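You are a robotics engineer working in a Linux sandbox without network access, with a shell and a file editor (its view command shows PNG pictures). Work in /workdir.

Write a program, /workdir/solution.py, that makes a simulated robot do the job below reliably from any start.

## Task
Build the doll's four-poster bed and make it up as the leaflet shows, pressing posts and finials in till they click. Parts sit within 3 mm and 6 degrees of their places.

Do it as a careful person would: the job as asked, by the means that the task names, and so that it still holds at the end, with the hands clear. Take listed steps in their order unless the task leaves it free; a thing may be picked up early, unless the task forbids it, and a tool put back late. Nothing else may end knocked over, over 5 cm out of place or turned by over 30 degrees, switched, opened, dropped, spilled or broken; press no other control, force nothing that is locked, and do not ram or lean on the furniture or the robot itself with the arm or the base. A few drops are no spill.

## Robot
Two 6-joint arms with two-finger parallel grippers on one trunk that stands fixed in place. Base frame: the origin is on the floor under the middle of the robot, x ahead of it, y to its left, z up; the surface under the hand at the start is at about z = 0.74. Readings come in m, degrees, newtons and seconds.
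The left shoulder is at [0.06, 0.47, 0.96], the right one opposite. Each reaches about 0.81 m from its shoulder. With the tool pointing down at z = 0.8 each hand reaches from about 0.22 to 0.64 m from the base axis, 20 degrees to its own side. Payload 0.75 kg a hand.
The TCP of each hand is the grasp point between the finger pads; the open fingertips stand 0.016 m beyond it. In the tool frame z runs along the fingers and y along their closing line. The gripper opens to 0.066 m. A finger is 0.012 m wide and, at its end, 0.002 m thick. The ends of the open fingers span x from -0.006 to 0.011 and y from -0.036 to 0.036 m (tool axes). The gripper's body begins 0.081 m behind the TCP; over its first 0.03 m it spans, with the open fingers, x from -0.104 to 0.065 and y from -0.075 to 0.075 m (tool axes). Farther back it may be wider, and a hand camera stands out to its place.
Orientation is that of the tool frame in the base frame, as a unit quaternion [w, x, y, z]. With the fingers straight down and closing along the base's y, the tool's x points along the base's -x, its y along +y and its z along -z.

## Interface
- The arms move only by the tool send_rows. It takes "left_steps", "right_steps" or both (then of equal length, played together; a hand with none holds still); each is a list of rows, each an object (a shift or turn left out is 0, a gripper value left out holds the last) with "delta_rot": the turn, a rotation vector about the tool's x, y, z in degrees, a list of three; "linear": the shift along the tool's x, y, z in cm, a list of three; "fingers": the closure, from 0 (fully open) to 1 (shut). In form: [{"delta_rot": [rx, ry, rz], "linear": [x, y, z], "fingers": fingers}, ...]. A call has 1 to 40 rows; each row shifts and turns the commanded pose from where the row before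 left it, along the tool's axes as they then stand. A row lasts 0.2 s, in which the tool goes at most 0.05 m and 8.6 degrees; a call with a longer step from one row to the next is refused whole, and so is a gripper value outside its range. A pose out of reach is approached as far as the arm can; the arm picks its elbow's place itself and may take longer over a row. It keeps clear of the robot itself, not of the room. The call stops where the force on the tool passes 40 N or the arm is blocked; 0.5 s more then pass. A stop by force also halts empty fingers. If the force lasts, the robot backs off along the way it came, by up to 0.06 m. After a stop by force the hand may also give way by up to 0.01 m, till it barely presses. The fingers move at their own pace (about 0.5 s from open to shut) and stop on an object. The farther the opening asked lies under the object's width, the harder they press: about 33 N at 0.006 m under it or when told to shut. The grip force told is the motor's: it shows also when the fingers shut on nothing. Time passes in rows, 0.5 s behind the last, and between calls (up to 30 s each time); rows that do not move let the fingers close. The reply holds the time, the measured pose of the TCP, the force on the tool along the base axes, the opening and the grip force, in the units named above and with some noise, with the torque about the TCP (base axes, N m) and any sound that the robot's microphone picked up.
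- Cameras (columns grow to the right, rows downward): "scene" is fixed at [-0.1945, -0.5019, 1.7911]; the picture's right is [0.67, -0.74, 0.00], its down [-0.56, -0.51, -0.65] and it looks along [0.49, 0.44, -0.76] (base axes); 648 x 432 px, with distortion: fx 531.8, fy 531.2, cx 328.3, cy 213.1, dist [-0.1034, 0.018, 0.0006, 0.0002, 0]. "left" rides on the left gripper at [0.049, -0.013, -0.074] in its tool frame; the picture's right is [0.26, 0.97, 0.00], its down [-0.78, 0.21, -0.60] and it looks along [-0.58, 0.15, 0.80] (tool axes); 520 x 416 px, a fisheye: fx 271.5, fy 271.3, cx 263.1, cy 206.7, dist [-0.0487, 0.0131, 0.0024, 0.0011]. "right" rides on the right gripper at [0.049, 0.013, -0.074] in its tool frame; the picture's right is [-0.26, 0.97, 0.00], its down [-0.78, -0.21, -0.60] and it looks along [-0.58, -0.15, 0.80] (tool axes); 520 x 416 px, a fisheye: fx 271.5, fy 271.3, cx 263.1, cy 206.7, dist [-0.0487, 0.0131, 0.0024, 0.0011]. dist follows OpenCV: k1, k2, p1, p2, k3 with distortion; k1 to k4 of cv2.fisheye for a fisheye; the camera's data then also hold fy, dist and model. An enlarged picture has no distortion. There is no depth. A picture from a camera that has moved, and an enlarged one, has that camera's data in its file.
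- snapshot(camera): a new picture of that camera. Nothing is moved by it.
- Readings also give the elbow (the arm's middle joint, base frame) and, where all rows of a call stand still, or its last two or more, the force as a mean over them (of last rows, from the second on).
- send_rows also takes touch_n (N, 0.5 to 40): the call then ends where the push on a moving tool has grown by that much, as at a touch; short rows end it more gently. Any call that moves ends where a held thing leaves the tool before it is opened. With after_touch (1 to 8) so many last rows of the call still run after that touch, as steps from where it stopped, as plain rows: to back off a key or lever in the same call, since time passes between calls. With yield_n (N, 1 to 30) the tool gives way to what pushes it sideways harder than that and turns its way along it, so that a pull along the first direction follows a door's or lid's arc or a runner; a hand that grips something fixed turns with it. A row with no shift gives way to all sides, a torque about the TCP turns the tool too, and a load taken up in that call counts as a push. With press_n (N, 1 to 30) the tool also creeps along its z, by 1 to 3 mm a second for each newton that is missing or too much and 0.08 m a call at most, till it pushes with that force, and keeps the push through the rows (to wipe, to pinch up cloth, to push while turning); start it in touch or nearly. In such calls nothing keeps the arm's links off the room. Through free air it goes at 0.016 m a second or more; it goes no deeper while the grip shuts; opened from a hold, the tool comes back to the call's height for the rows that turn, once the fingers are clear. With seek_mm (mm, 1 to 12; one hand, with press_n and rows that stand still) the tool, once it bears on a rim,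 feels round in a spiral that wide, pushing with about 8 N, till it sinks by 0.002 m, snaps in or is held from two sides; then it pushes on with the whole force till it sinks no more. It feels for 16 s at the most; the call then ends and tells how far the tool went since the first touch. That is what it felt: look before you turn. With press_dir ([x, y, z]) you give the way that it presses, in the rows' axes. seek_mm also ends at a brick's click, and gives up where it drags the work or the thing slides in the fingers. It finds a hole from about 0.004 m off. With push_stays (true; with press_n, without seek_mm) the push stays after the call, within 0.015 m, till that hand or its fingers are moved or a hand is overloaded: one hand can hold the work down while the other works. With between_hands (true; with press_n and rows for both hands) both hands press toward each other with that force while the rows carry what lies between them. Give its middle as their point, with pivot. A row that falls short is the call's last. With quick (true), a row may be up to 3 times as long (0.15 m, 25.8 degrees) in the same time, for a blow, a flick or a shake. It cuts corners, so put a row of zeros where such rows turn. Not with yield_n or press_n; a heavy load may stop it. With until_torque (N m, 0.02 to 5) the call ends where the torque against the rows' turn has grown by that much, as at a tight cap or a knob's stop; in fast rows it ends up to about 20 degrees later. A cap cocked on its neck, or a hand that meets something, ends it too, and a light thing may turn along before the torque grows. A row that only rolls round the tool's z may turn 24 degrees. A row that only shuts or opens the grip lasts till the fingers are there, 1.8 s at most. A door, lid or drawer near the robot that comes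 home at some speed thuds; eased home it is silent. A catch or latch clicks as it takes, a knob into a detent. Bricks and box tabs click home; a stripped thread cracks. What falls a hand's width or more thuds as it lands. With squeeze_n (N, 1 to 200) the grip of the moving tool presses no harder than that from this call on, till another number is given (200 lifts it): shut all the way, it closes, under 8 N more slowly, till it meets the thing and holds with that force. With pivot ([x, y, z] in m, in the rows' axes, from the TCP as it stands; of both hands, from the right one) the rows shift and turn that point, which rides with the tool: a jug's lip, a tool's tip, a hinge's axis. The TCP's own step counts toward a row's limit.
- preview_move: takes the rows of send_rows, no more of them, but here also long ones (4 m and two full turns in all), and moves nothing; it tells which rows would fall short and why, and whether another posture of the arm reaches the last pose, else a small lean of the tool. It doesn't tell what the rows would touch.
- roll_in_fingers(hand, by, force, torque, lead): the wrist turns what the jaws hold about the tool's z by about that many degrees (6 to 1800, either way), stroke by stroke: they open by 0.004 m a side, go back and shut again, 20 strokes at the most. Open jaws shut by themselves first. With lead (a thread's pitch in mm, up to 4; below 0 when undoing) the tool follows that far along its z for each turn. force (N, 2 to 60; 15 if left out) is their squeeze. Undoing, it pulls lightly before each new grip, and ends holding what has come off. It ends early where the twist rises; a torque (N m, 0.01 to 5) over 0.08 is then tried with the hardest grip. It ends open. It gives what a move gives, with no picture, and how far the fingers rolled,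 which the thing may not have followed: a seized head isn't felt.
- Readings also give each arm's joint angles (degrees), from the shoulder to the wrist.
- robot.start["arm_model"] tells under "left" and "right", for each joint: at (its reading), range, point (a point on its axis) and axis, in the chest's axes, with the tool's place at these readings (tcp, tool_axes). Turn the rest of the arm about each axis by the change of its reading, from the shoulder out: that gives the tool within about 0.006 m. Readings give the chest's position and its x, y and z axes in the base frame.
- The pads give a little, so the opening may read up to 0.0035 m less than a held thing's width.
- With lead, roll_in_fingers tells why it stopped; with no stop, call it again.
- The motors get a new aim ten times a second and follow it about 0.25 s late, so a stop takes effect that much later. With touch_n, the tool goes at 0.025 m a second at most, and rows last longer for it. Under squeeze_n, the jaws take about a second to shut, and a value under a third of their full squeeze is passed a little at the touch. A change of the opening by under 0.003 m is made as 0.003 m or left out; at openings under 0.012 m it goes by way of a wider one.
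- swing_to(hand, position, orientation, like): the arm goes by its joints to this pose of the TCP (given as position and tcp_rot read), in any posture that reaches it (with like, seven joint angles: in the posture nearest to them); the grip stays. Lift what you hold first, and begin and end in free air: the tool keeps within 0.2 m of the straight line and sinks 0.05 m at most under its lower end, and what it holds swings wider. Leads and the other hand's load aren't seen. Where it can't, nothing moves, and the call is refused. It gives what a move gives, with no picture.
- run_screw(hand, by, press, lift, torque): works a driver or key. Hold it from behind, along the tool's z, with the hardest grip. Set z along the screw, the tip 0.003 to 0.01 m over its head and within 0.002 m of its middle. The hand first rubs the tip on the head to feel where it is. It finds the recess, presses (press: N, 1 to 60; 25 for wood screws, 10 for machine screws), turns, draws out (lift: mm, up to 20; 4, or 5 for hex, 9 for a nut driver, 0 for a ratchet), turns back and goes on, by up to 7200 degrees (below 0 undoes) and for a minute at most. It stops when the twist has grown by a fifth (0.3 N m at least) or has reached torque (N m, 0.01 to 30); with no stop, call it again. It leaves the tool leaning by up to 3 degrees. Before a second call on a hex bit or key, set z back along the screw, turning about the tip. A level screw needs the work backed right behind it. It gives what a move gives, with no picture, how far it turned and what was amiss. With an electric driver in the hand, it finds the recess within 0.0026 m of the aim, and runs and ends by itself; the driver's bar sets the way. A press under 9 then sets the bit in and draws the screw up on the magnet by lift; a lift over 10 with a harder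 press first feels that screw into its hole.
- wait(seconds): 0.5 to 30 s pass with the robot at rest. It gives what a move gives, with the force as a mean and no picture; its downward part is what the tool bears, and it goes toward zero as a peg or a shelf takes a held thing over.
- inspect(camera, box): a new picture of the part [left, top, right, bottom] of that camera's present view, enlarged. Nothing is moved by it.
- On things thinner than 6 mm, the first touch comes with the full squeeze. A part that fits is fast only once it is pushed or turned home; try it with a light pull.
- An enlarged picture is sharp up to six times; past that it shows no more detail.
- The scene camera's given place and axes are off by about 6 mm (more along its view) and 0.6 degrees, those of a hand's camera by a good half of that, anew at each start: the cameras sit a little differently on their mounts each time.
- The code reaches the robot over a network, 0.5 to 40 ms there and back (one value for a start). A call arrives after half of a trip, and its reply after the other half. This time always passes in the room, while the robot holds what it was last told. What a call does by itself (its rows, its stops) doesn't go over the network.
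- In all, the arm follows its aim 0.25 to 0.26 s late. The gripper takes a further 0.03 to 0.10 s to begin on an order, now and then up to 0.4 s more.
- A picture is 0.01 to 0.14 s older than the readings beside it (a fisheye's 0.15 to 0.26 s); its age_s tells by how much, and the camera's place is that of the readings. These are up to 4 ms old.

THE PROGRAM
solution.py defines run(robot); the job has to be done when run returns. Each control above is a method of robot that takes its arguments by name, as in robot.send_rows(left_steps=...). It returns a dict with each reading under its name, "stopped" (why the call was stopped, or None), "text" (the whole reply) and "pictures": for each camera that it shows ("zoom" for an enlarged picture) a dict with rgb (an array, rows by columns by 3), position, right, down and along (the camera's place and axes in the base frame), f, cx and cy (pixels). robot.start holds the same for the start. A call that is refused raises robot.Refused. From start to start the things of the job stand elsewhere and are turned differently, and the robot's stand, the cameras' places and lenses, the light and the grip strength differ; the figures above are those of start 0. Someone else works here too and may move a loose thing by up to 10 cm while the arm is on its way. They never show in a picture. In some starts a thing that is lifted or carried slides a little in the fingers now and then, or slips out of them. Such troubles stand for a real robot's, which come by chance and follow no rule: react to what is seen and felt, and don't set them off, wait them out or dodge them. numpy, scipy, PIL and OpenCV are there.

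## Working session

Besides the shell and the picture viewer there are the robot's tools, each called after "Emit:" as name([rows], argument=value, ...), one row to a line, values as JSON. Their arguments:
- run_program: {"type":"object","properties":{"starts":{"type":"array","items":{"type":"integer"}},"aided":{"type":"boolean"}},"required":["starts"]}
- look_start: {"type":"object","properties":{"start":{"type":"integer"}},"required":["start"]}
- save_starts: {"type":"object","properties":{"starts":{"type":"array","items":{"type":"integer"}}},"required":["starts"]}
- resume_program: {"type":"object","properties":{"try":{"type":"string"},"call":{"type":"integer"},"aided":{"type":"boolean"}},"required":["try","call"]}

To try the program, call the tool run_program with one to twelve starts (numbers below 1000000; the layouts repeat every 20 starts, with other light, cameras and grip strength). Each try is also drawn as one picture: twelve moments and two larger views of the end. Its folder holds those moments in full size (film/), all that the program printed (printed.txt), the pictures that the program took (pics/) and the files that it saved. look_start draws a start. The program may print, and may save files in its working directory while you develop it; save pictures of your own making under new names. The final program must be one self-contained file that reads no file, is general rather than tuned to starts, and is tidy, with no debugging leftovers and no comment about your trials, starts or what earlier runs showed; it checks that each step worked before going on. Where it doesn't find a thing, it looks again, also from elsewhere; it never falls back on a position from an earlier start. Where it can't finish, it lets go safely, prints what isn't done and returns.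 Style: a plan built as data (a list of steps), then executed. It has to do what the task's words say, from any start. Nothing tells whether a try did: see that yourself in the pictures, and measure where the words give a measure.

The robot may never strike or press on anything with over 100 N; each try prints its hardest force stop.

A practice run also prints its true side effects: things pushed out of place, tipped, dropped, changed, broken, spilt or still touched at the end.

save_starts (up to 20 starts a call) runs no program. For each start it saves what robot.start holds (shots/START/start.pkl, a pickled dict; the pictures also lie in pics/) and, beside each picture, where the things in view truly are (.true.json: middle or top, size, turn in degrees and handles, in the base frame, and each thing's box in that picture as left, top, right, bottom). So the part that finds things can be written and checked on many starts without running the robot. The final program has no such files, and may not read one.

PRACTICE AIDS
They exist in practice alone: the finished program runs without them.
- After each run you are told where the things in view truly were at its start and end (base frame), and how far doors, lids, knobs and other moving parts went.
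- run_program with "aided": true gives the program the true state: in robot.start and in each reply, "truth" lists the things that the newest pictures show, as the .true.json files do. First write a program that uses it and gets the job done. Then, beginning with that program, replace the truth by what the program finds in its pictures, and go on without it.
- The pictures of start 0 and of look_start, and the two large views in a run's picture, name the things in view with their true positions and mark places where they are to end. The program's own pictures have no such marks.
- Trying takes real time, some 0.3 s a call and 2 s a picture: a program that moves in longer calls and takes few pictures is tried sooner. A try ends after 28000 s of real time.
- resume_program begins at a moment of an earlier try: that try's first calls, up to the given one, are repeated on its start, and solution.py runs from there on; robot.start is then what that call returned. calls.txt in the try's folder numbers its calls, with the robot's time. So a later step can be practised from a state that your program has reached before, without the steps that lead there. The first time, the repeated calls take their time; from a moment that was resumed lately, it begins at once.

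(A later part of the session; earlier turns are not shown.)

```bash
cd /workdir; cat src/k_job.py
```

```text
# ---------------------------------------------------------------- the job
# For parts that go into an opening: its depth, points round it, the part's size there, and the miss allowed; all in mm.
Fit = collections.namedtuple("Fit", "depth marks size within")
SLOT = Fit(11.2, list(itertools.product([0], (-30, 30), (11, 30))), 27, 0.45)
FITS = {
    "headboard": SLOT,
    "footboard": SLOT,
    "post": Fit(10.6, list(itertools.product((-9, 9), (-9, 9), (10, 35))), 15, 0.7),
    "canopy": Fit(7.7, list(itertools.product((-36, 36), (-68, 68), (-5, 25))), 70, 0.9),
    "finial": Fit(7.8, list(itertools.product((-9, 9), (-9, 9), (7, 35))), 15, 0.7),
}
EDGE = np.array([-4.8, 0, 7]) * MM
PRESSES = (8, 13, 18, 24, 30, 36)
ATTEMPTS = 8


class Job(Hands):
    def on_bed(self, place, above=0.0):
        return shifted(self.bed.pose @ place, above * Z)

    def approach(self, arm, place, above, marks):
        """Carry the held part to a little over its place, and have the other camera look on."""
        self.hover(arm, self.on_bed(place, above + 12 * MM), self.on_bed(place))
        self.watch(arm, marks)
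        self.look_in_hand([arm, arm.other], np.r_[marks, marks + 12 * MM * Z])

    def align(self, arm, place, above, marks, size, within):
        """Hold the part's origin so far above its place, as both cameras see it; a turn counts as the shift at this size."""
        part, weights = arm.held, np.array([1, 1, 0.4, size, size, size])
        for _ in range(4):
            arm.settle(self.on_bed(place, above) @ inv(part.local), part.local[:3, 3], size, 0.7 * within)
            before = inv(self.bed.pose) @ part.pose
            part.doubt = part.doubt + part.unsure(0.3, 0.5)
            seen = self.look([arm, arm.other], marks, part)
            after = inv(self.bed.pose) @ part.pose
            note("align", seen, fmt(gap(self.on_bed(place, above), part.pose)), "changed", fmt(gap(before, after)), part, self.bed)
            if seen < GLIMPSED:
                raise Trouble(f"the {part.kind} does not show over its place")
            if norm(weights * gap(before, after)) < within:
                return

    def insert(self, arm, place):
        """Lower the held part into its opening, lifting it and aiming anew where it lands on the rim."""
        part = arm.held
        depth, marks, size, within = (np.multiply(value, MM) for value in FITS[part.kind])
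        marks = apply(self.on_bed(place), marks)
        self.approach(arm, place, depth, marks)
        self.bring(arm, self.on_bed(place, depth + 3 * MM))
        for attempt in range(8):
            if attempt % 2 == 0:
                self.align(arm, place, depth + 2 * MM, marks, size, within)
            miss = arm.settle(self.on_bed(place, depth + 1.5 * MM) @ inv(part.local), part.local[:3, 3], size, within)
            note("settled", miss, fmt(gap(self.on_bed(place, depth), part.pose)))
            self.bring(arm, self.on_bed(place, depth - 5.5 * MM), 2 * MM)
            self.shove(0.5)
            part.doubt = part.doubt + part.unsure(1, 2)
            if self.height(part, place) < depth - 3 * MM:
                seen = self.look([arm, arm.other], marks, part)
                note("entered?", seen, fmt(gap(self.on_bed(place, depth), part.pose)), part, self.bed)
                if self.height(part, place) < depth - 2.5 * MM:
                    self.bring(arm, shifted(part.pose, -(self.height(part, place) + 1.5 * MM) * Z), 3 * MM)
                    arm.relax()
                    return self.let_go(arm)
            self.bring(arm, self.on_bed(place, depth + 2.5 * MM))
        raise Trouble(f"the {part.kind} does not go in")

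    def height(self, part, place):
        return part.pose[2, 3] - self.on_bed(place)[2, 3]

    def lay_on(self, arm, place):
        """Lay a soft part down; the mattress is aimed from above the rails that it goes between."""
        part, marks = arm.held, Part(arm.held.kind, self.on_bed(place)).marks
        rails = 8 * MM if part.kind == "mattress" else 0
        self.approach(arm, place, rails + 3 * MM, marks)
        self.align(arm, place, rails + 3 * MM, marks, 0.03, 1.0 * MM)
        miss = arm.settle(self.on_bed(place, rails + 0.5 * MM) @ inv(part.local), part.local[:3, 3], 0.03, 0.7 * MM)
        note("settled", miss, fmt(gap(self.on_bed(place), part.pose)))
        if rails:
            self.bring(arm, self.on_bed(place, -MM))
        self.let_go(arm)

    def set_before(self, arm, place):
        """Put the trundle on the plate, and its nose under the bed."""
        part, before = arm.held, shifted(place, -18 * MM * X)
        self.hover(arm, self.on_bed(before, 12 * MM), self.on_bed(place))
        self.look_in_hand([arm], np.r_[part.marks, apply(self.on_bed(shifted(place, 0.05 * X)), part.corners)])
        self.bring(arm, self.on_bed(before, 3 * MM))
        arm.settle(self.on_bed(before, 2.5 * MM) @ inv(part.local), part.local[:3, 3], 0.05, 1.2 * MM, 3)
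        self.bring(arm, self.on_bed(place, 0.5 * MM))
        self.let_go(arm)

    def push_under(self, part, place):
        """Push the trundle home with the fingertips, one on each side of its knob."""
        hands = [pose for pose, _, _ in pinches([(0, 0, 9.3)], Y, 10, range(-60, 1, 10), floor=6)]
        front = part.solids[0].points
        poses = [shifted(pose, front[:, 0].min() * X) for pose in fingertip_stances(hands, 0.035, front[:, 2].max())]
        grips = stances(poses, 0.035, np.zeros(len(poses)))
        way = cheapest([[Stations(self, arm, part, [pose], 0, grips) for pose in (part.pose, self.on_bed(place))]
                        for arm in self.arms], grips)
        if way is None:
            raise Trouble("no hand can push the trundle")
        arm, stance = way.arm, inv(way.start) @ way.take
        arm.grip(way.width)
        self.travel(arm, arm.offsets.joints(part.pose @ shifted(stance, 4 * MM * (Z - X))), [arm.offsets.joints(way.leave)])
        self.make_sure(arm, part)
        arm.move(part.pose @ shifted(stance, -2 * MM * X))
        for short in np.array([25, 5, 0]) * MM:
            if (inv(self.on_bed(place)) @ part.pose)[0, 3] < -short - 0.7 * MM:
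                stop = self.on_bed(shifted(place, -short * X))
                arm.move(stop @ stance, 5 * MM, free=False)
                part.local, part.doubt = stop, part.unsure((2, 2, 0.1), (0.1, 0.1, 2))
                self.shove(1)
                self.make_sure(arm, part)
                note("pushed", short, fmt(gap(stop @ stance, arm.pose)), fmt(gap(stop, part.pose)), part, self.bed)
                stance = shifted(stance, np.clip((inv(part.pose) @ arm.pose - stance)[0, 3], -2 * MM, 2 * MM) * X)
        arm.move(shifted(arm.pose, -15 * MM * X) @ frame(-20 * MM * Z), free=False)
        self.check(part, place)

    def press_home(self, part, place):
        """Bear on the top of a part that stands in its hole, with the lower edge of the shut fingers, till it clicks."""
        if not any(arm.clicked for arm in self.arms):
            top, tilts = part.corners[:, 2].max() * Z, np.array([70, 64, 76, 58, 82])
            poses = [frame(top, turn(Y, 180 - tilt) @ turn(Z, 180)) @ frame(-EDGE) for tilt in tilts]
            way = station(self, self.arms, part, endings(part.kind, self.on_bed(place)), stances(poses, 0, abs(tilts - 70) / 20))
            if way is None:
                raise Trouble(f"no hand can press on the {part.kind}")
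            arm = way.arm
            note("press plan", arm.hand, float(way.cost), round(angle(way.take[:3, 2], -Z)))
            arm.grip(0, FIRMLY)
            self.travel(arm, arm.offsets.joints(shifted(way.take, 10 * MM * Z)), [arm.offsets.joints(way.take)])
            self.make_sure(arm, part)
            stance = shifted(way.take, apply(part.pose, top) - apply(way.take, EDGE))
            arm.move(shifted(stance, 3 * MM * Z), 3 * MM)
            miss = arm.settle(shifted(stance, 2.5 * MM * Z), EDGE, 0.01, 1.3 * MM, 3)
            note("over top", miss)
            for newtons in PRESSES:
                if not arm.clicked:
                    arm.press(stance, EDGE, -newtons * Z)
                    note("pressed", newtons, fmt(gap(stance @ frame(EDGE), arm.pose @ frame(EDGE))), force(arm), arm.opening, part)
            arm.relax()
            arm.move(shifted(stance, 15 * MM * Z), free=False)
            self.shove(1.5)
            if not arm.clicked:
                raise Trouble(f"the {part.kind} did not click")
        part.local = place

    def make_sure(self, arm, part):
        """See that a part which was let go is still there."""
        seen = self.look([arm, arm.other] if part.kind in ROUND else [arm], part.marks, part, ROUGHLY[2:])
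        note("there", seen, part, self.bed)
        if seen < GLIMPSED:
            part.begun = False
            raise Trouble(f"the {part.kind} is not where it was left")

    def check(self, part, place):
        """Make sure that a part which was let go sits in its place."""
        self.shove(1)
        goal = self.nearest(part, place)
        part.local = self.on_bed(goal)
        part.doubt = part.unsure((2, 2, 0.3), (0.3, 0.3, 3)) if part.kind == "trundle" else part.unsure(2, 3)
        seen = self.look(self.arms, part.marks, part, ROUGHLY[2:])
        note("check", seen, fmt(gap(self.on_bed(goal), part.pose)), part, self.bed)
        if seen < GLIMPSED or not self.sits(part, place):
            part.begun = False
            raise Trouble(f"the {part.kind} does not sit right")
        level = [1, 1, 0, 0, 0, 1] if part.kind in ("trundle", *SOFT) else 0
        part.local = nudged(goal, gap(goal, inv(self.bed.pose) @ part.pose) * level)

    def do(self, step):
        """Carry out a step, going at it anew after each trouble; tells whether it is done."""
        part = max((part for part in self.parts if part.kind == step.kind and not part.placed), key=lambda part: part.merit)
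        for arm in self.arms:
            arm.shunned, arm.clicked = [], False
        for self.setbacks in range(ATTEMPTS):
            try:
                taken = not part.begun and self.fetch(part, step.place)
                if taken:
                    step.put(self, *taken)
                part.begun = True
                step.finish(self, part, step.place)
            except Trouble as trouble:
                print(f"Trouble: {trouble}.")
                note("TROUBLE", str(trouble))
                for arm in self.arms:
                    arm.shunned += [] if arm.goal is None else [arm.goal]
                self.withdraw()
            else:
                part.parent, part.placed, part.merit = self.bed, True, 1
                return True
        return False

    def wind_up(self):
        """Put down what is still held, and take the hands away."""
        for arm in self.arms:
            with contextlib.suppress(Trouble):
                if arm.held:
                    self.put_aside(arm)
            with contextlib.suppress(Trouble):
                self.travel(arm, PARKED)


Step = collections.namedtuple("Step", "kind place put finish")
PLAN = [
    Step("trundle", at(63.4, 0, FLOOR_Z), Job.set_before, Job.push_under),
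    Step("headboard", at(BED_X, 68, 38, 90), Job.insert, Job.check),
    Step("footboard", at(BED_X, -68, 38, 90), Job.insert, Job.check),
    Step("mattress", at(BED_X, 0, DECK_Z), Job.lay_on, Job.check),
    Step("pillow", at(BED_X, 44.3, 57), Job.lay_on, Job.check),
    Step("quilt", at(BED_X, -16.3, 57), Job.lay_on, Job.check),
    *(Step("post", at(x, y, 39.4), Job.insert, Job.press_home) for x, y in SOCKETS),
    Step("canopy", at(BED_X, 0, 149.2), Job.insert, Job.check),
    *(Step("finial", at(x, y, 158.4), Job.insert, Job.press_home) for x, y in SOCKETS),
]
```

```bash
cd /workdir; cat src/j_work.py; cat src/h_room.py
```

```text
# ---------------------------------------------------------------- taking and leaving parts
TILES = [np.array([x, y * side, 0]) for side in (1, -1) for x, y in [(0.09, 0.12), (-0.1, 0.1), (-0.1, 0.32), (0.09, 0.32)]]
LOOSE = ("trundle", "canopy", "quilt", "mattress", "pillow", "finial", "finial", "finial", "finial")
SOFT, GENTLY, FIRMLY = ("mattress", "quilt", "pillow"), 6, 200
# Within these leeways a part needs only to be pushed home.
LEEWAYS = {"trundle": ((80, 8, 4), 8), "post": ((9, 9, 12), 8), "finial": ((4, 4, 7), 12)}
SURE, PLAIN, SEEN, LIKELY, GLIMPSED = 0.85, 0.6, 0.35, 0.25, 0.15


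def at(x, y, z, yaw=0):
    return frame(np.array([x, y, z]) * MM, turn(Z, yaw))


def levelled(part):
    """The part's pose, laid as it would rest on the mat."""
    rest = KINDS[part.kind].rests[0]
    axis = 0 if abs(rest[2, 2]) > 0.5 else 2
    yaw = np.degrees(np.arctan2(part.pose[1, axis], part.pose[0, axis]))
    return frame(part.centre * [1, 1, 0], turn(Z, yaw)) @ shifted(rest, -apply(rest, part.middle) * [1, 1, 0])


def apart(part, A, B):
    """How far two poses of a part lie apart, in mm and degrees; a round one's turn about its axis does not count."""
    turned_by = angle(A[:3, 2], B[:3, 2]) if part.kind in ROUND else np.degrees(norm(gap(A, B)[3:]))
    return norm(apply(A, part.middle) - apply(B, part.middle)) / MM, turned_by


def endings(kind, place):
    """The poses in which a part may be let go, with their costs.

    The trundle is left with its nose just under the bed; a soft part may still lean on its near edge.
    """
    if kind == "trundle":
        return [(shifted(place, -56 * MM * place[:3, 0]), 0)]
    if kind not in SOFT:
        return [(pose, 0) for pose in alike(kind, place)]
    edge = apply(place, SHAPES[kind][0].points[:, 0].min() * X)
    return [(frame(edge + MM * Z, turn(place[:3, 1], -tilt)) @ shifted(pose, -edge), tilt / 10)
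            for pose in alike(kind, place) for tilt in range(0, 21, 4)]


class Hands(Room):
    setbacks = 0

    def survey(self):
        """Get to know the arms and the cameras, and look over the whole board."""
        for arm in self.arms:
            arm.offsets.base = frame([-0.5, 0, -0.75])
            arm.update()
            arm.follow([PARKED])
        loose = [Part(kind) for kind in LOOSE]
        self.parts = [*(Part("post", at(x, y, 0), 1) for x, y in POST_HOLDERS),
                      *(Part(kind, at(x, y, 0), 1) for kind, (x, y) in PANEL_HOLDERS.items()), *loose]
        for arm in self.arms:
            self.calibrate(arm)
            for tile in TILES:
                if tile[1] * arm.side > 0:
                    self.scan(tile, [part for part in loose if part.merit < SURE])
            self.travel(arm, PARKED)

    def examine(self, part):
        """Look at a part that lies or stands free, from two sides, and find just how it lies; tells whether it is there."""
        arm, centre, marks, views = self.arm_for(part.centre), part.centre, part.marks, []
        for _ in range(2):
            across = (centre - views[0].origin) * [1, 1, 0] * 2 if views else None
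            self.view_of(arm, centre, 0.16 + 0.7 * norm(marks - centre).max(), 48, marks=marks, across=across)
            views.append(self.take(arm, arm.close_up(marks, 25)).held_still(arm.bodies))
        starts = [(part.pose, (3, 3, 1), 3, 1)]
        if centre[2] < 12 * MM:
            starts += ways_to_lie(part, levelled(part), part.centre + Z)
        for shifts in ([0 * X], 6 * MM * np.array([0 * X, X, -X, Y, -Y])):
            tried = [(shifted(pose, shift), *rest) for pose, *rest in starts for shift in shifts]
            part.merit = best_fit(views, self.things(), part, tried, (2, 1.2, 0.6, 0.3))
            if part.merit > PLAIN:
                break
        part.doubt = part.doubt + part.unsure(0.7, 0.5)
        note("examined", float(part.merit), part)
        return part.merit > SEEN

    def find(self, part, place):
        """Make sure of a part: where it was last seen, else round there, else all over the board and from other sides."""
        if part.merit:
            if self.examine(part):
                return
            part.lose()
        else:
            for pose in (part.home, self.bed.pose @ place) if part.trace is not None else ():
                if norm((apply(pose, part.middle) - part.trace)[:2]) < 15 * MM:
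                    part.local = pose
                    if self.examine(part):
                        return
        spots = TILES if part.trace is None else [part.trace, *sorted(TILES, key=lambda tile: norm(tile - part.trace))]
        phantoms = []
        for bearing, spot in itertools.product((None, Y, -Y), spots):
            part.local, part.merit = AWAY, 0
            self.scan(spot, [part], phantoms, bearing=bearing)
            if part.merit:
                if self.examine(part):
                    return
                phantoms.append(Part(part.kind, part.pose))
        part.local, part.merit = AWAY, 0
        raise Trouble(f"the {part.kind} is nowhere to be seen")

    def take_up(self, part, way):
        arm, grip = way.arm, inv(way.start) @ way.take
        part.local = part.home = way.start
        arm.grip(room_to_open(arm, way.take, way.width, self.obstacles(part)))
        self.travel(arm, arm.offsets.joints(way.take @ frame(-STAND_OFF * Z)), [arm.offsets.joints(way.take)])
        around = apply(way.take, PADS) + 0.03 * np.r_[np.eye(3), -np.eye(3)]
        for back, marks in ((14 * MM, np.r_[around, part.marks]), (0, around)):
            seen = self.look([arm], marks, part)
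            note("seen", seen, part)
            if seen < (LIKELY if back and not self.setbacks else GLIMPSED):
                raise Trouble(f"the {part.kind} is not where it was")
            arm.move(part.pose @ grip @ frame(-back * Z))
        miss = arm.settle(part.pose @ grip, TIP, 0.02, 1.0 * MM, tries=3)
        arm.grip(0, GENTLY if part.kind in SOFT else FIRMLY)
        note("gripped", miss, arm.opening, way.width)
        if not max(way.width - 5 * MM, 0.3 * way.width) < arm.opening < way.width + 3 * MM:
            raise Trouble(f"the {part.kind} is not in the fingers")
        part.local, part.parent = inv(arm.pose) @ part.pose, arm.tool
        part.local = shifted(part.local, -apply(part.local @ grip, PADS)[1] * Y)
        arm.held, arm.hold, arm.hold_opening, arm.clicked = part, part.local, arm.opening, False
        arm.move(shifted(arm.pose, 25 * MM * Z), free=False)
        self.look_in_hand([arm], part.marks)

    def look_in_hand(self, arms, marks):
        """See how the part lies in the first arm's fingers, where it may have slid."""
        arm, part = arms[0], arms[0].held
        part.doubt = part.unsure((1.5, 0.4, 1.5), (3, 6, 1.5))
        slides = [frame(PADS + slide, turn(Y, degrees)) @ shifted(part.local, -PADS)
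                  for slide in 6 * MM * np.array([0 * X, X, -X, Z]) for degrees in (0, -14, 14, -30, 30)]
        seen = self.look(arms, marks, part, ROUGHLY[1:], slides)
        note("in hand", seen, part, self.bed)
        if seen < GLIMPSED:
            part.local = arm.hold
            raise Trouble(f"the {part.kind} does not show in the fingers")
        off, turned_by = apart(part, arm.hold, part.local)
        if off > 5 or turned_by > 8:
            arm.hold = part.local
            raise Trouble(f"the {part.kind} has slid in the fingers")

    def hover(self, arm, pose, then):
        """Carry the held part to this pose, on its way to that one."""
        tool = inv(arm.held.local)
        self.travel(arm, arm.offsets.joints(pose @ tool), [arm.offsets.joints(then @ tool)])

    def bring(self, arm, pose, step=4 * MM):
        """Move the held part straight to this pose; it may touch things on the way."""
        arm.move(pose @ inv(arm.held.local), step, free=False)
        note("brought", fmt(gap(pose, arm.held.pose)), force(arm))

    def watch(self, arm, marks):
        """Bring the other arm's camera to see these points from another side."""
        centre = marks.mean(0)
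        across = (centre - arm.camera.pose[:3, 3]) * [1, 1, 0]
        self.view_of(arm.other, centre, 0.16 + 0.7 * norm(marks - centre).max(), 35, marks=marks, across=across)

    def let_go(self, arm):
        """Open the fingers and draw them back."""
        opening = arm.opening + 6 * MM
        if arm.held:
            part = arm.release()
            part.doubt = part.unsure(2, 3)
            opening = room_to_open(arm, shifted(arm.pose, MM * Z), arm.opening, self.obstacles(part)) or opening
        arm.grip(opening)
        arm.move(arm.pose @ frame(-STAND_OFF * Z), free=False)

    def nudge(self, part, way, outcome):
        """Push a part along the mat with the shut fingertips."""
        arm = way.arm
        arm.grip(0)
        self.travel(arm, arm.offsets.joints(way.take @ frame(-STAND_OFF * Z)), [arm.offsets.joints(way.leave)])
        if self.look([arm], part.marks, part) < GLIMPSED:
            raise Trouble(f"the {part.kind} is not where it was")
        arm.move(way.take)
        arm.settle(way.take, TIP, 0.01, 1.0 * MM, tries=2)
        arm.move(way.leave, 3 * MM, free=False)
        part.local = outcome
        part.lose()
        arm.move(shifted(way.leave, 0.02 * Z - 4 * MM * way.goal[:3, 0]) @ frame(-STAND_OFF * Z), free=False)

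    def set_down(self, arm, pose):
        self.hover(arm, shifted(pose, 15 * MM * Z), pose)
        with contextlib.suppress(Trouble):
            self.look_in_hand([arm], arm.held.marks)
        if arm.held:
            self.bring(arm, shifted(pose, -0.5 * MM * Z))
            self.let_go(arm)

    def put_aside(self, arm):
        """Lay the held part on the bare mat, as flat as the present grip allows."""
        part, goals = arm.held, []
        for (pose, cost), tilt in itertools.product(lay_bys(self, part), range(-75, 76, 15)):
            middle = apply(pose, part.middle)
            pose = frame(middle, turn(pose[:3, 1], tilt)) @ shifted(pose, -middle)
            pose = shifted(pose, -apply(pose, part.corners)[:, 2].min() * Z)
            goals += [(pose @ frame(R=turn(Z, spin)), cost + abs(tilt) / 15) for spin in KINDS[part.kind].spins]
        way = leaving(self, arm, goals)
        if way is None:
            raise Trouble(f"there is no room to put the {part.kind} down")
        self.set_down(arm, way.goal)
        if part.merit:
            part.lose()

    def sits(self, part, place, leeway=None):
        """Whether a part lies at its place on the bed, within a leeway along the three axes (mm) and of turn (degrees).

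        If none is given, it is a narrow one that widens with each setback, towards what the leaflet allows.
        """
        goal = self.bed.pose @ self.nearest(part, place)
        near = min(2 + 0.3 * self.setbacks, 2.9)
        mm, degrees = leeway or ((near, near, 3.5), 2 * near)
        return norm((part.centre - apply(goal, part.middle)) / mm) < MM and apart(part, goal, part.pose)[1] < degrees

    def nearest(self, part, place):
        """Of the ways in which a part can lie at its place, the one that it is turned least from."""
        return min(alike(part.kind, place), key=lambda pose: apart(part, self.bed.pose @ pose, part.pose)[1])

    def fetch(self, part, place):
        """Take up a part so that it can go to this place on the bed, unless it is there already.

        Gives the arm, and the pose on the bed in which that is to let it go.
        """
        for arm in self.arms:
            if arm.held:
                way = self.setbacks % 3 and leaving(self, arm, endings(part.kind, self.bed.pose @ place))
                if way:
                    return arm, inv(self.bed.pose) @ way.goal
                self.put_aside(arm)
        for _ in range(4):
            self.find(part, place)
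            if self.sits(part, place, LEEWAYS.get(part.kind)):
                return None
            way, final = plan(self, part, endings(part.kind, self.bed.pose @ place))
            push = nudging(self, part, way is None)
            if push:
                note("nudge", push[0].arm.hand, float(push[0].cost), fmt(gap(part.pose, push[1])), fmt(gap(push[0].take, push[0].leave)))
                self.nudge(part, *push)
                continue
            if way is None:
                raise Trouble(f"no grip brings the {part.kind} to its place")
            note("plan", way.arm.hand, float(way.cost), final, round(angle(way.take[:3, 2], -Z)), round(angle(way.leave[:3, 2], -Z)))
            ending = inv(self.bed.pose) @ way.goal
            self.take_up(part, way)
            if final:
                return way.arm, ending
            self.set_down(way.arm, way.goal)
        raise Trouble(f"the {part.kind} cannot be taken the right way")

    def withdraw(self):
        """Get the hands off whatever they may touch."""
        for arm in self.arms:
            with contextlib.suppress(Trouble):
                if not Obstacles(self.things()).clear(arm.figure(arm.q), 6 * MM):
                    arm.relax()
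                    if arm.held and not arm.clicked:
                        arm.move(shifted(arm.pose, 20 * MM * Z), free=False)
                    else:
                        self.let_go(arm)


# ---------------------------------------------------------------- the two arms among the things
PARKED = np.radians([0, -25, 115, 0, 80, 0])
UPPER_PICTURE, FINGER_PICTURE = (90, 0, 430, 250), (120, 90, 400, 330)


def travelled(hand, path):
    """How far the hand has gone at each point of a path of joint angles; turning counts too."""
    poses = np.array([tool_pose(hand, q) for q in path])
    steps = norm(np.diff(poses[:, :3, 3], axis=0)) + 0.09 * norm(np.diff(poses[:, :3, :3], axis=0).reshape(-1, 9))
    return np.r_[0, np.cumsum(steps)]


def paced(hand, corners, pace):
    """Joint angles along a path, each with its distance from the start and the end; pace gives the step from these."""
    fine = np.concatenate([np.linspace(a, b, 12) for a, b in zip(corners, corners[1:])])
    along, at, stops = travelled(hand, fine), 0, []
    while at < along[-1]:
        at = min(at + pace(at, along[-1] - at), along[-1])
        stops.append((np.array([np.interp(at, along, joint) for joint in fine.T]), at, along[-1] - at))
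    return stops


def raised(hand, q, height):
    """Joint angles that hold the hand higher, and a little nearer to the shoulder."""
    T = tool_pose(hand, q)
    lifted = joints_for(hand, shifted(T, height * (Z - 0.2 * unit(T[:3, 3] - SHOULDERS[hand]))))
    if slack(lifted) > 0 and np.abs(lifted - q).max() < 0.8:
        return lifted
    return np.clip(q + height * np.array([0, -2.3, 1, 0, 1, 0]), *LIMITS.T)


class Room:
    def __init__(self, robot):
        self.robot, self.parts = robot, []
        self.board, self.surround, self.bed = Body(board_solids()), Body(surround_solids()), Part("bed", np.eye(4))
        self.deck = robot_solids()
        self.bed.doubt = self.bed.unsure((0.2, 0.2, 0.02), (0.01, 0.01, 0.05))
        self.arms = [Arm(robot, hand) for hand in HANDS]
        self.arms[0].other, self.arms[1].other = self.arms[::-1]

    def things(self, *without):
        """All that stands or lies about."""
        return [self.board, self.surround, Body(self.deck, self.arms[0].offsets.foot()), self.bed,
                *(part for part in self.parts if not part.carried and part not in without)]

    def obstacles(self, part):
        """All that rises from the ground, but for this part."""
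        return Obstacles([Body(self.board.solids[2:] + self.surround.solids[2:]), *self.things(part)[2:]])

    def bodies(self):
        return [self.board, self.surround, self.bed, *self.parts, *self.arms[0].bodies, *self.arms[1].bodies]

    # ------------------------------------------------ moving
    def route(self, arm, goal):
        """Corners of a way to the goal that keeps clear of everything, the more so the farther from its ends."""
        tests = [(Obstacles(self.things()), 16 * MM), (Obstacles(arm.other.figure(arm.other.q)), 35 * MM)]
        ends = [[obstacles.clearance(arm.figure(q), most) - 1.5 * MM for q in (arm.q, goal)] for obstacles, most in tests]
        if ends[1][1] < 15 * MM:
            return None
        heights = sorted(itertools.product((0, 0.04, 0.08, 0.14, 0.22), repeat=2), key=sum)
        for (share, growth), (up, down) in itertools.product([(1, 0.15), (0.6, 0.04)], heights):
            corners = [arm.q, raised(arm.hand, arm.q, up), raised(arm.hand, goal, down), goal]
            stops = paced(arm.hand, corners, lambda gone, left: np.clip(0.5 * min(gone, left), 6 * MM, 22 * MM))
            if all(obstacles.clear(figure, share * min(most, first + growth * gone, last + growth * left))
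                   for q, gone, left in sorted(stops, key=lambda stop: min(stop[1:])) for figure in [arm.figure(q)]
                   for (obstacles, most), (first, last) in zip(tests, ends)):
                return corners
        return None

    def clearings(self, arm):
        """Chances to find a way: as things stand, and after the other arm, if it is free, and this one have been parked."""
        yield
        for mover in (arm.other, arm):
            if (mover is arm or not mover.held) and np.abs(mover.q - PARKED).max() > 0.1:
                corners = self.route(mover, PARKED)
                if corners:
                    self.drive(mover, corners)
                    yield

    def travel(self, arm, goal, then=()):
        """Take an arm to these joint angles; the other makes room for that, and for the postures that follow."""
        arm.goal = goal
        for _ in self.clearings(arm):
            other = Obstacles(arm.other.figure(arm.other.q))
            corners = all(other.clear(arm.figure(q), 25 * MM) for q in then) and self.route(arm, goal)
            if corners:
                return self.drive(arm, corners)
        raise Trouble(f"the {arm.hand} arm has no free way")

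    def drive(self, arm, corners):
        stops = paced(arm.hand, corners, lambda gone, left: np.clip(0.5 * min(gone + 0.01, left), 8 * MM, 46 * MM))
        arm.goal = corners[-1]
        arm.follow([q for q, _, _ in stops] or corners[-1:])

    def vantages(self, arm, point, distance, steep, marks=(), across=None, bearing=None):
        """Joint angles from which the arm's camera sees a point over its fingers, about so many degrees downward, best first.

        The marks should not be hidden; the sight should cross the direction `across`, and head along `bearing`.
        """
        sight = arm.camera.local[:3, :3] @ turn(X, 22) @ Z
        level = unit(np.cross(sight, X))
        to_tool = np.c_[sight, level, np.cross(sight, level)].T
        options = np.array(list(itertools.product(range(-180, 180, 15), steep + np.array([0, -10, 10, -20, -32]),
                                                  (0, -30, 30, -60, 60), distance * np.array([1, 1.2, 1.5]))))
        looks = Rotation.from_euler("ZYX", options[:, :3], degrees=True).as_matrix()
        eyes = point - options[:, 3:] * looks[:, :, 0]
        poses = np.tile(np.eye(4), (len(options), 1, 1))
        poses[:, :3, :3] = looks @ to_tool
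        poses[:, :3, 3] = eyes - poses[:, :3, :3] @ arm.camera.local[:3, 3]
        q = arm.offsets.rough_joints(poses)
        cost = np.abs(options[:, 1] - steep) / 25 + 2 * (options[:, 3] / distance - 1) + 0.15 * norm(q - arm.q)
        cost += 0.15 * np.abs(q[:, 3]) + 0.1 * np.abs(q[:, 5]) + arm.reluctance(q)
        if across is not None:
            cost += 2.5 * (unit(looks[:, :, 0] * [1, 1, 0]) @ unit(across)) ** 2
        if bearing is not None:
            cost += 1 - looks[:, :, 0] @ bearing
        usable = np.flatnonzero((slack(q) > 5) & (options[:, 1] > 12))
        hiders = [body for body in self.bodies() if not body.rides_on(arm.tool)]
        things, other = Obstacles(self.things()), Obstacles(arm.other.figure(arm.other.q))
        queue, hidden, given = [(cost[i], False, i) for i in usable], {}, []
        heapq.heapify(queue)
        while queue:
            total, final, i = heapq.heappop(queue)
            if not final:
                key = tuple(eyes[i].round(4))
                if len(marks) and key not in hidden:
                    hidden[key] = (cast(hiders, eyes[i], unit(marks - eyes[i]))[0] < norm(marks - eyes[i]) - 12 * MM).mean()
                heapq.heappush(queue, (total + 5 * hidden.get(key, 0), True, i))
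            elif all(np.abs(q[i] - q[j]).max() > 0.5 for j in given):
                joints = arm.offsets.joints(poses[i])
                figure = arm.figure(joints)
                if slack(joints) > 2 and things.clear(figure, 25 * MM) and other.clear(figure, 35 * MM):
                    given.append(i)
                    yield joints

    def aim_camera(self, arm, point, distance, steep, **wishes):
        for _ in self.clearings(arm):
            for goal in itertools.islice(self.vantages(arm, point, distance, steep, **wishes), 5):
                corners = self.route(arm, goal)
                if corners:
                    return self.drive(arm, corners)
        raise Trouble(f"the {arm.hand} camera cannot be brought to look there")

    # ------------------------------------------------ looking
    def take(self, arm, view):
        """Find the mat's tone in a new picture."""
        view.balance(self.bodies(), arm.mat_tone)
        if view.mat is None:
            raise Trouble(f"the {arm.hand} camera does not see the board")
        return view

    def locate(self, views, parts=(), reaches=CLOSELY):
        """Refine the poses of the bed, these parts and the arms whose cameras took the views; gives the counts of edges."""
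        parts = [self.bed, *parts]
        arms = [arm for arm in self.arms if any(view.camera is arm.camera for view in views) or arm.held in parts]
        fitted = [self.board, *(part for part in self.parts if part.placed), *parts]
        if len(arms) > 1:
            fitted += [tip for arm in arms for tip in arm.tips]
        unknowns = {**{arm.tool: arm.doubt() for arm in arms}, **{part: part.doubt for part in parts}}
        doubts, counts = fit(views, self.bodies(), fitted, unknowns, reaches)
        for arm in arms:
            arm.learn(doubts[arm.tool])
        for part in parts:
            part.doubt = doubts[part]
        self.shove(0.15)
        return counts

    def shove(self, mm):
        """Allow for the bed having slid by about so much."""
        self.bed.doubt = self.bed.doubt + self.bed.unsure((mm, mm, 0), (0, 0, 0.4 * mm))

    def look(self, arms, points, part, reaches=CLOSELY, others=()):
        """Take a close-up of these points from each of the arms, and refine what it shows; gives the part's merit.

        Where the part shows poorly, it is also tried in the other poses.
        """
        arms[0].call(self.robot.wait, seconds=0.5)
        views = [arm.close_up(points) for arm in arms]
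        counts = self.locate([self.take(arm, view) for arm, view in zip(arms, views)], [part], reaches)
        seen = merit(views, self.bodies(), part, counts)
        if len(others) and seen < 0.6 * part.merit:
            starts = [(part.local, 0.5, 1, 1), *((pose, 3, 6, 0.8) for pose in others)]
            seen = best_fit([view.held_still() for view in views], self.bodies(), part, starts, ROUGHLY[1:])
        return seen

    def view_of(self, arm, point, distance, steep, **wishes):
        """Go and take a wide picture of a point, and find from it where the arm stands."""
        self.aim_camera(arm, point, distance, steep, **wishes)
        view = self.take(arm, arm.picture(UPPER_PICTURE))
        self.locate([view], reaches=ROUGHLY[1:])
        return view

    def arm_for(self, point):
        return min(self.arms, key=lambda arm: norm(apply(arm.offsets.base, SHOULDERS[arm.hand]) - point))

    def scan(self, point, parts, phantoms=(), **wishes):
        """Look round a point for these parts; each find replaces the one that it is, or else the least sure one."""
        view = self.view_of(self.arm_for(point), point, 0.3, 75, **wishes)
        bodies = [body for body in self.bodies() if body not in parts]
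        overhead = Overhead(view, bodies, point, 0.17)
        for phantom in phantoms:
            overhead.blank(phantom)
        for kind in dict.fromkeys(part.kind for part in parts):
            wanted = [part for part in parts if part.kind == kind]
            for found in detect(view, overhead, bodies, kind, len(wanted)):
                part = min(wanted, key=lambda part: (norm(part.centre - found.centre) > 12 * MM, part.merit))
                if found.merit > part.merit:
                    part.local, part.doubt, part.merit = found.local, found.doubt, found.merit
                    wanted.remove(part)
                if found.merit > 0.45:
                    overhead.blank(found)

    def find_board(self, arm):
        """Look for the bed on its plate, and set the arm's idea of the board by it."""
        for x, y in [(0.55, 0), (0.55, 0.15 * arm.side), (0.42, 0)]:
            arm.offsets.base = frame([-x, -y, -0.75])
            arm.update()
            self.aim_camera(arm, np.zeros(3), 0.38, 70)
            view = arm.picture()
            view.balance([self.board, self.bed])
            if view.mat is None:
                continue
            arm.mat_tone = view.mat
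            overhead = Overhead(view, [self.surround, *arm.bodies], np.zeros(3), 0.27)
            overhead.ground[:] = "mat"
            (score, pose), = overhead.search(self.bed.solids, np.eye(4), range(-18, 19, 4), 1)
            arm.offsets.base = inv(pose) @ arm.offsets.base
            arm.update()
            counts = fit([view], self.bodies(), [self.board, self.bed], {arm.tool: arm.doubt()}, ROUGHLY)[1]
            hits, total = np.sum(list(counts.values()), 0)
            if hits > max(100, 0.35 * total):
                return view
        raise Trouble("the board is not to be seen")

    def calibrate(self, arm):
        """Learn how the camera sits on the hand, from the fingers at two openings, and where the hand is."""
        view = self.find_board(arm)
        seen, doubt = arm.camera.pose, spread(5, 0.35)
        for opening in (FULL_OPENING, 0.012):
            arm.grip(opening)
            fingers = self.take(arm, arm.picture(FINGER_PICTURE))
            doubt = fit([fingers], arm.bodies, arm.tips, {arm.camera: doubt}, ROUGHLY)[0][arm.camera] + spread(0.2, 0.01)
        arm.tool.local = seen @ inv(arm.camera.local)
        arm.learn(spread(1.5, 0.25))
        arm.grip(FULL_OPENING)
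```

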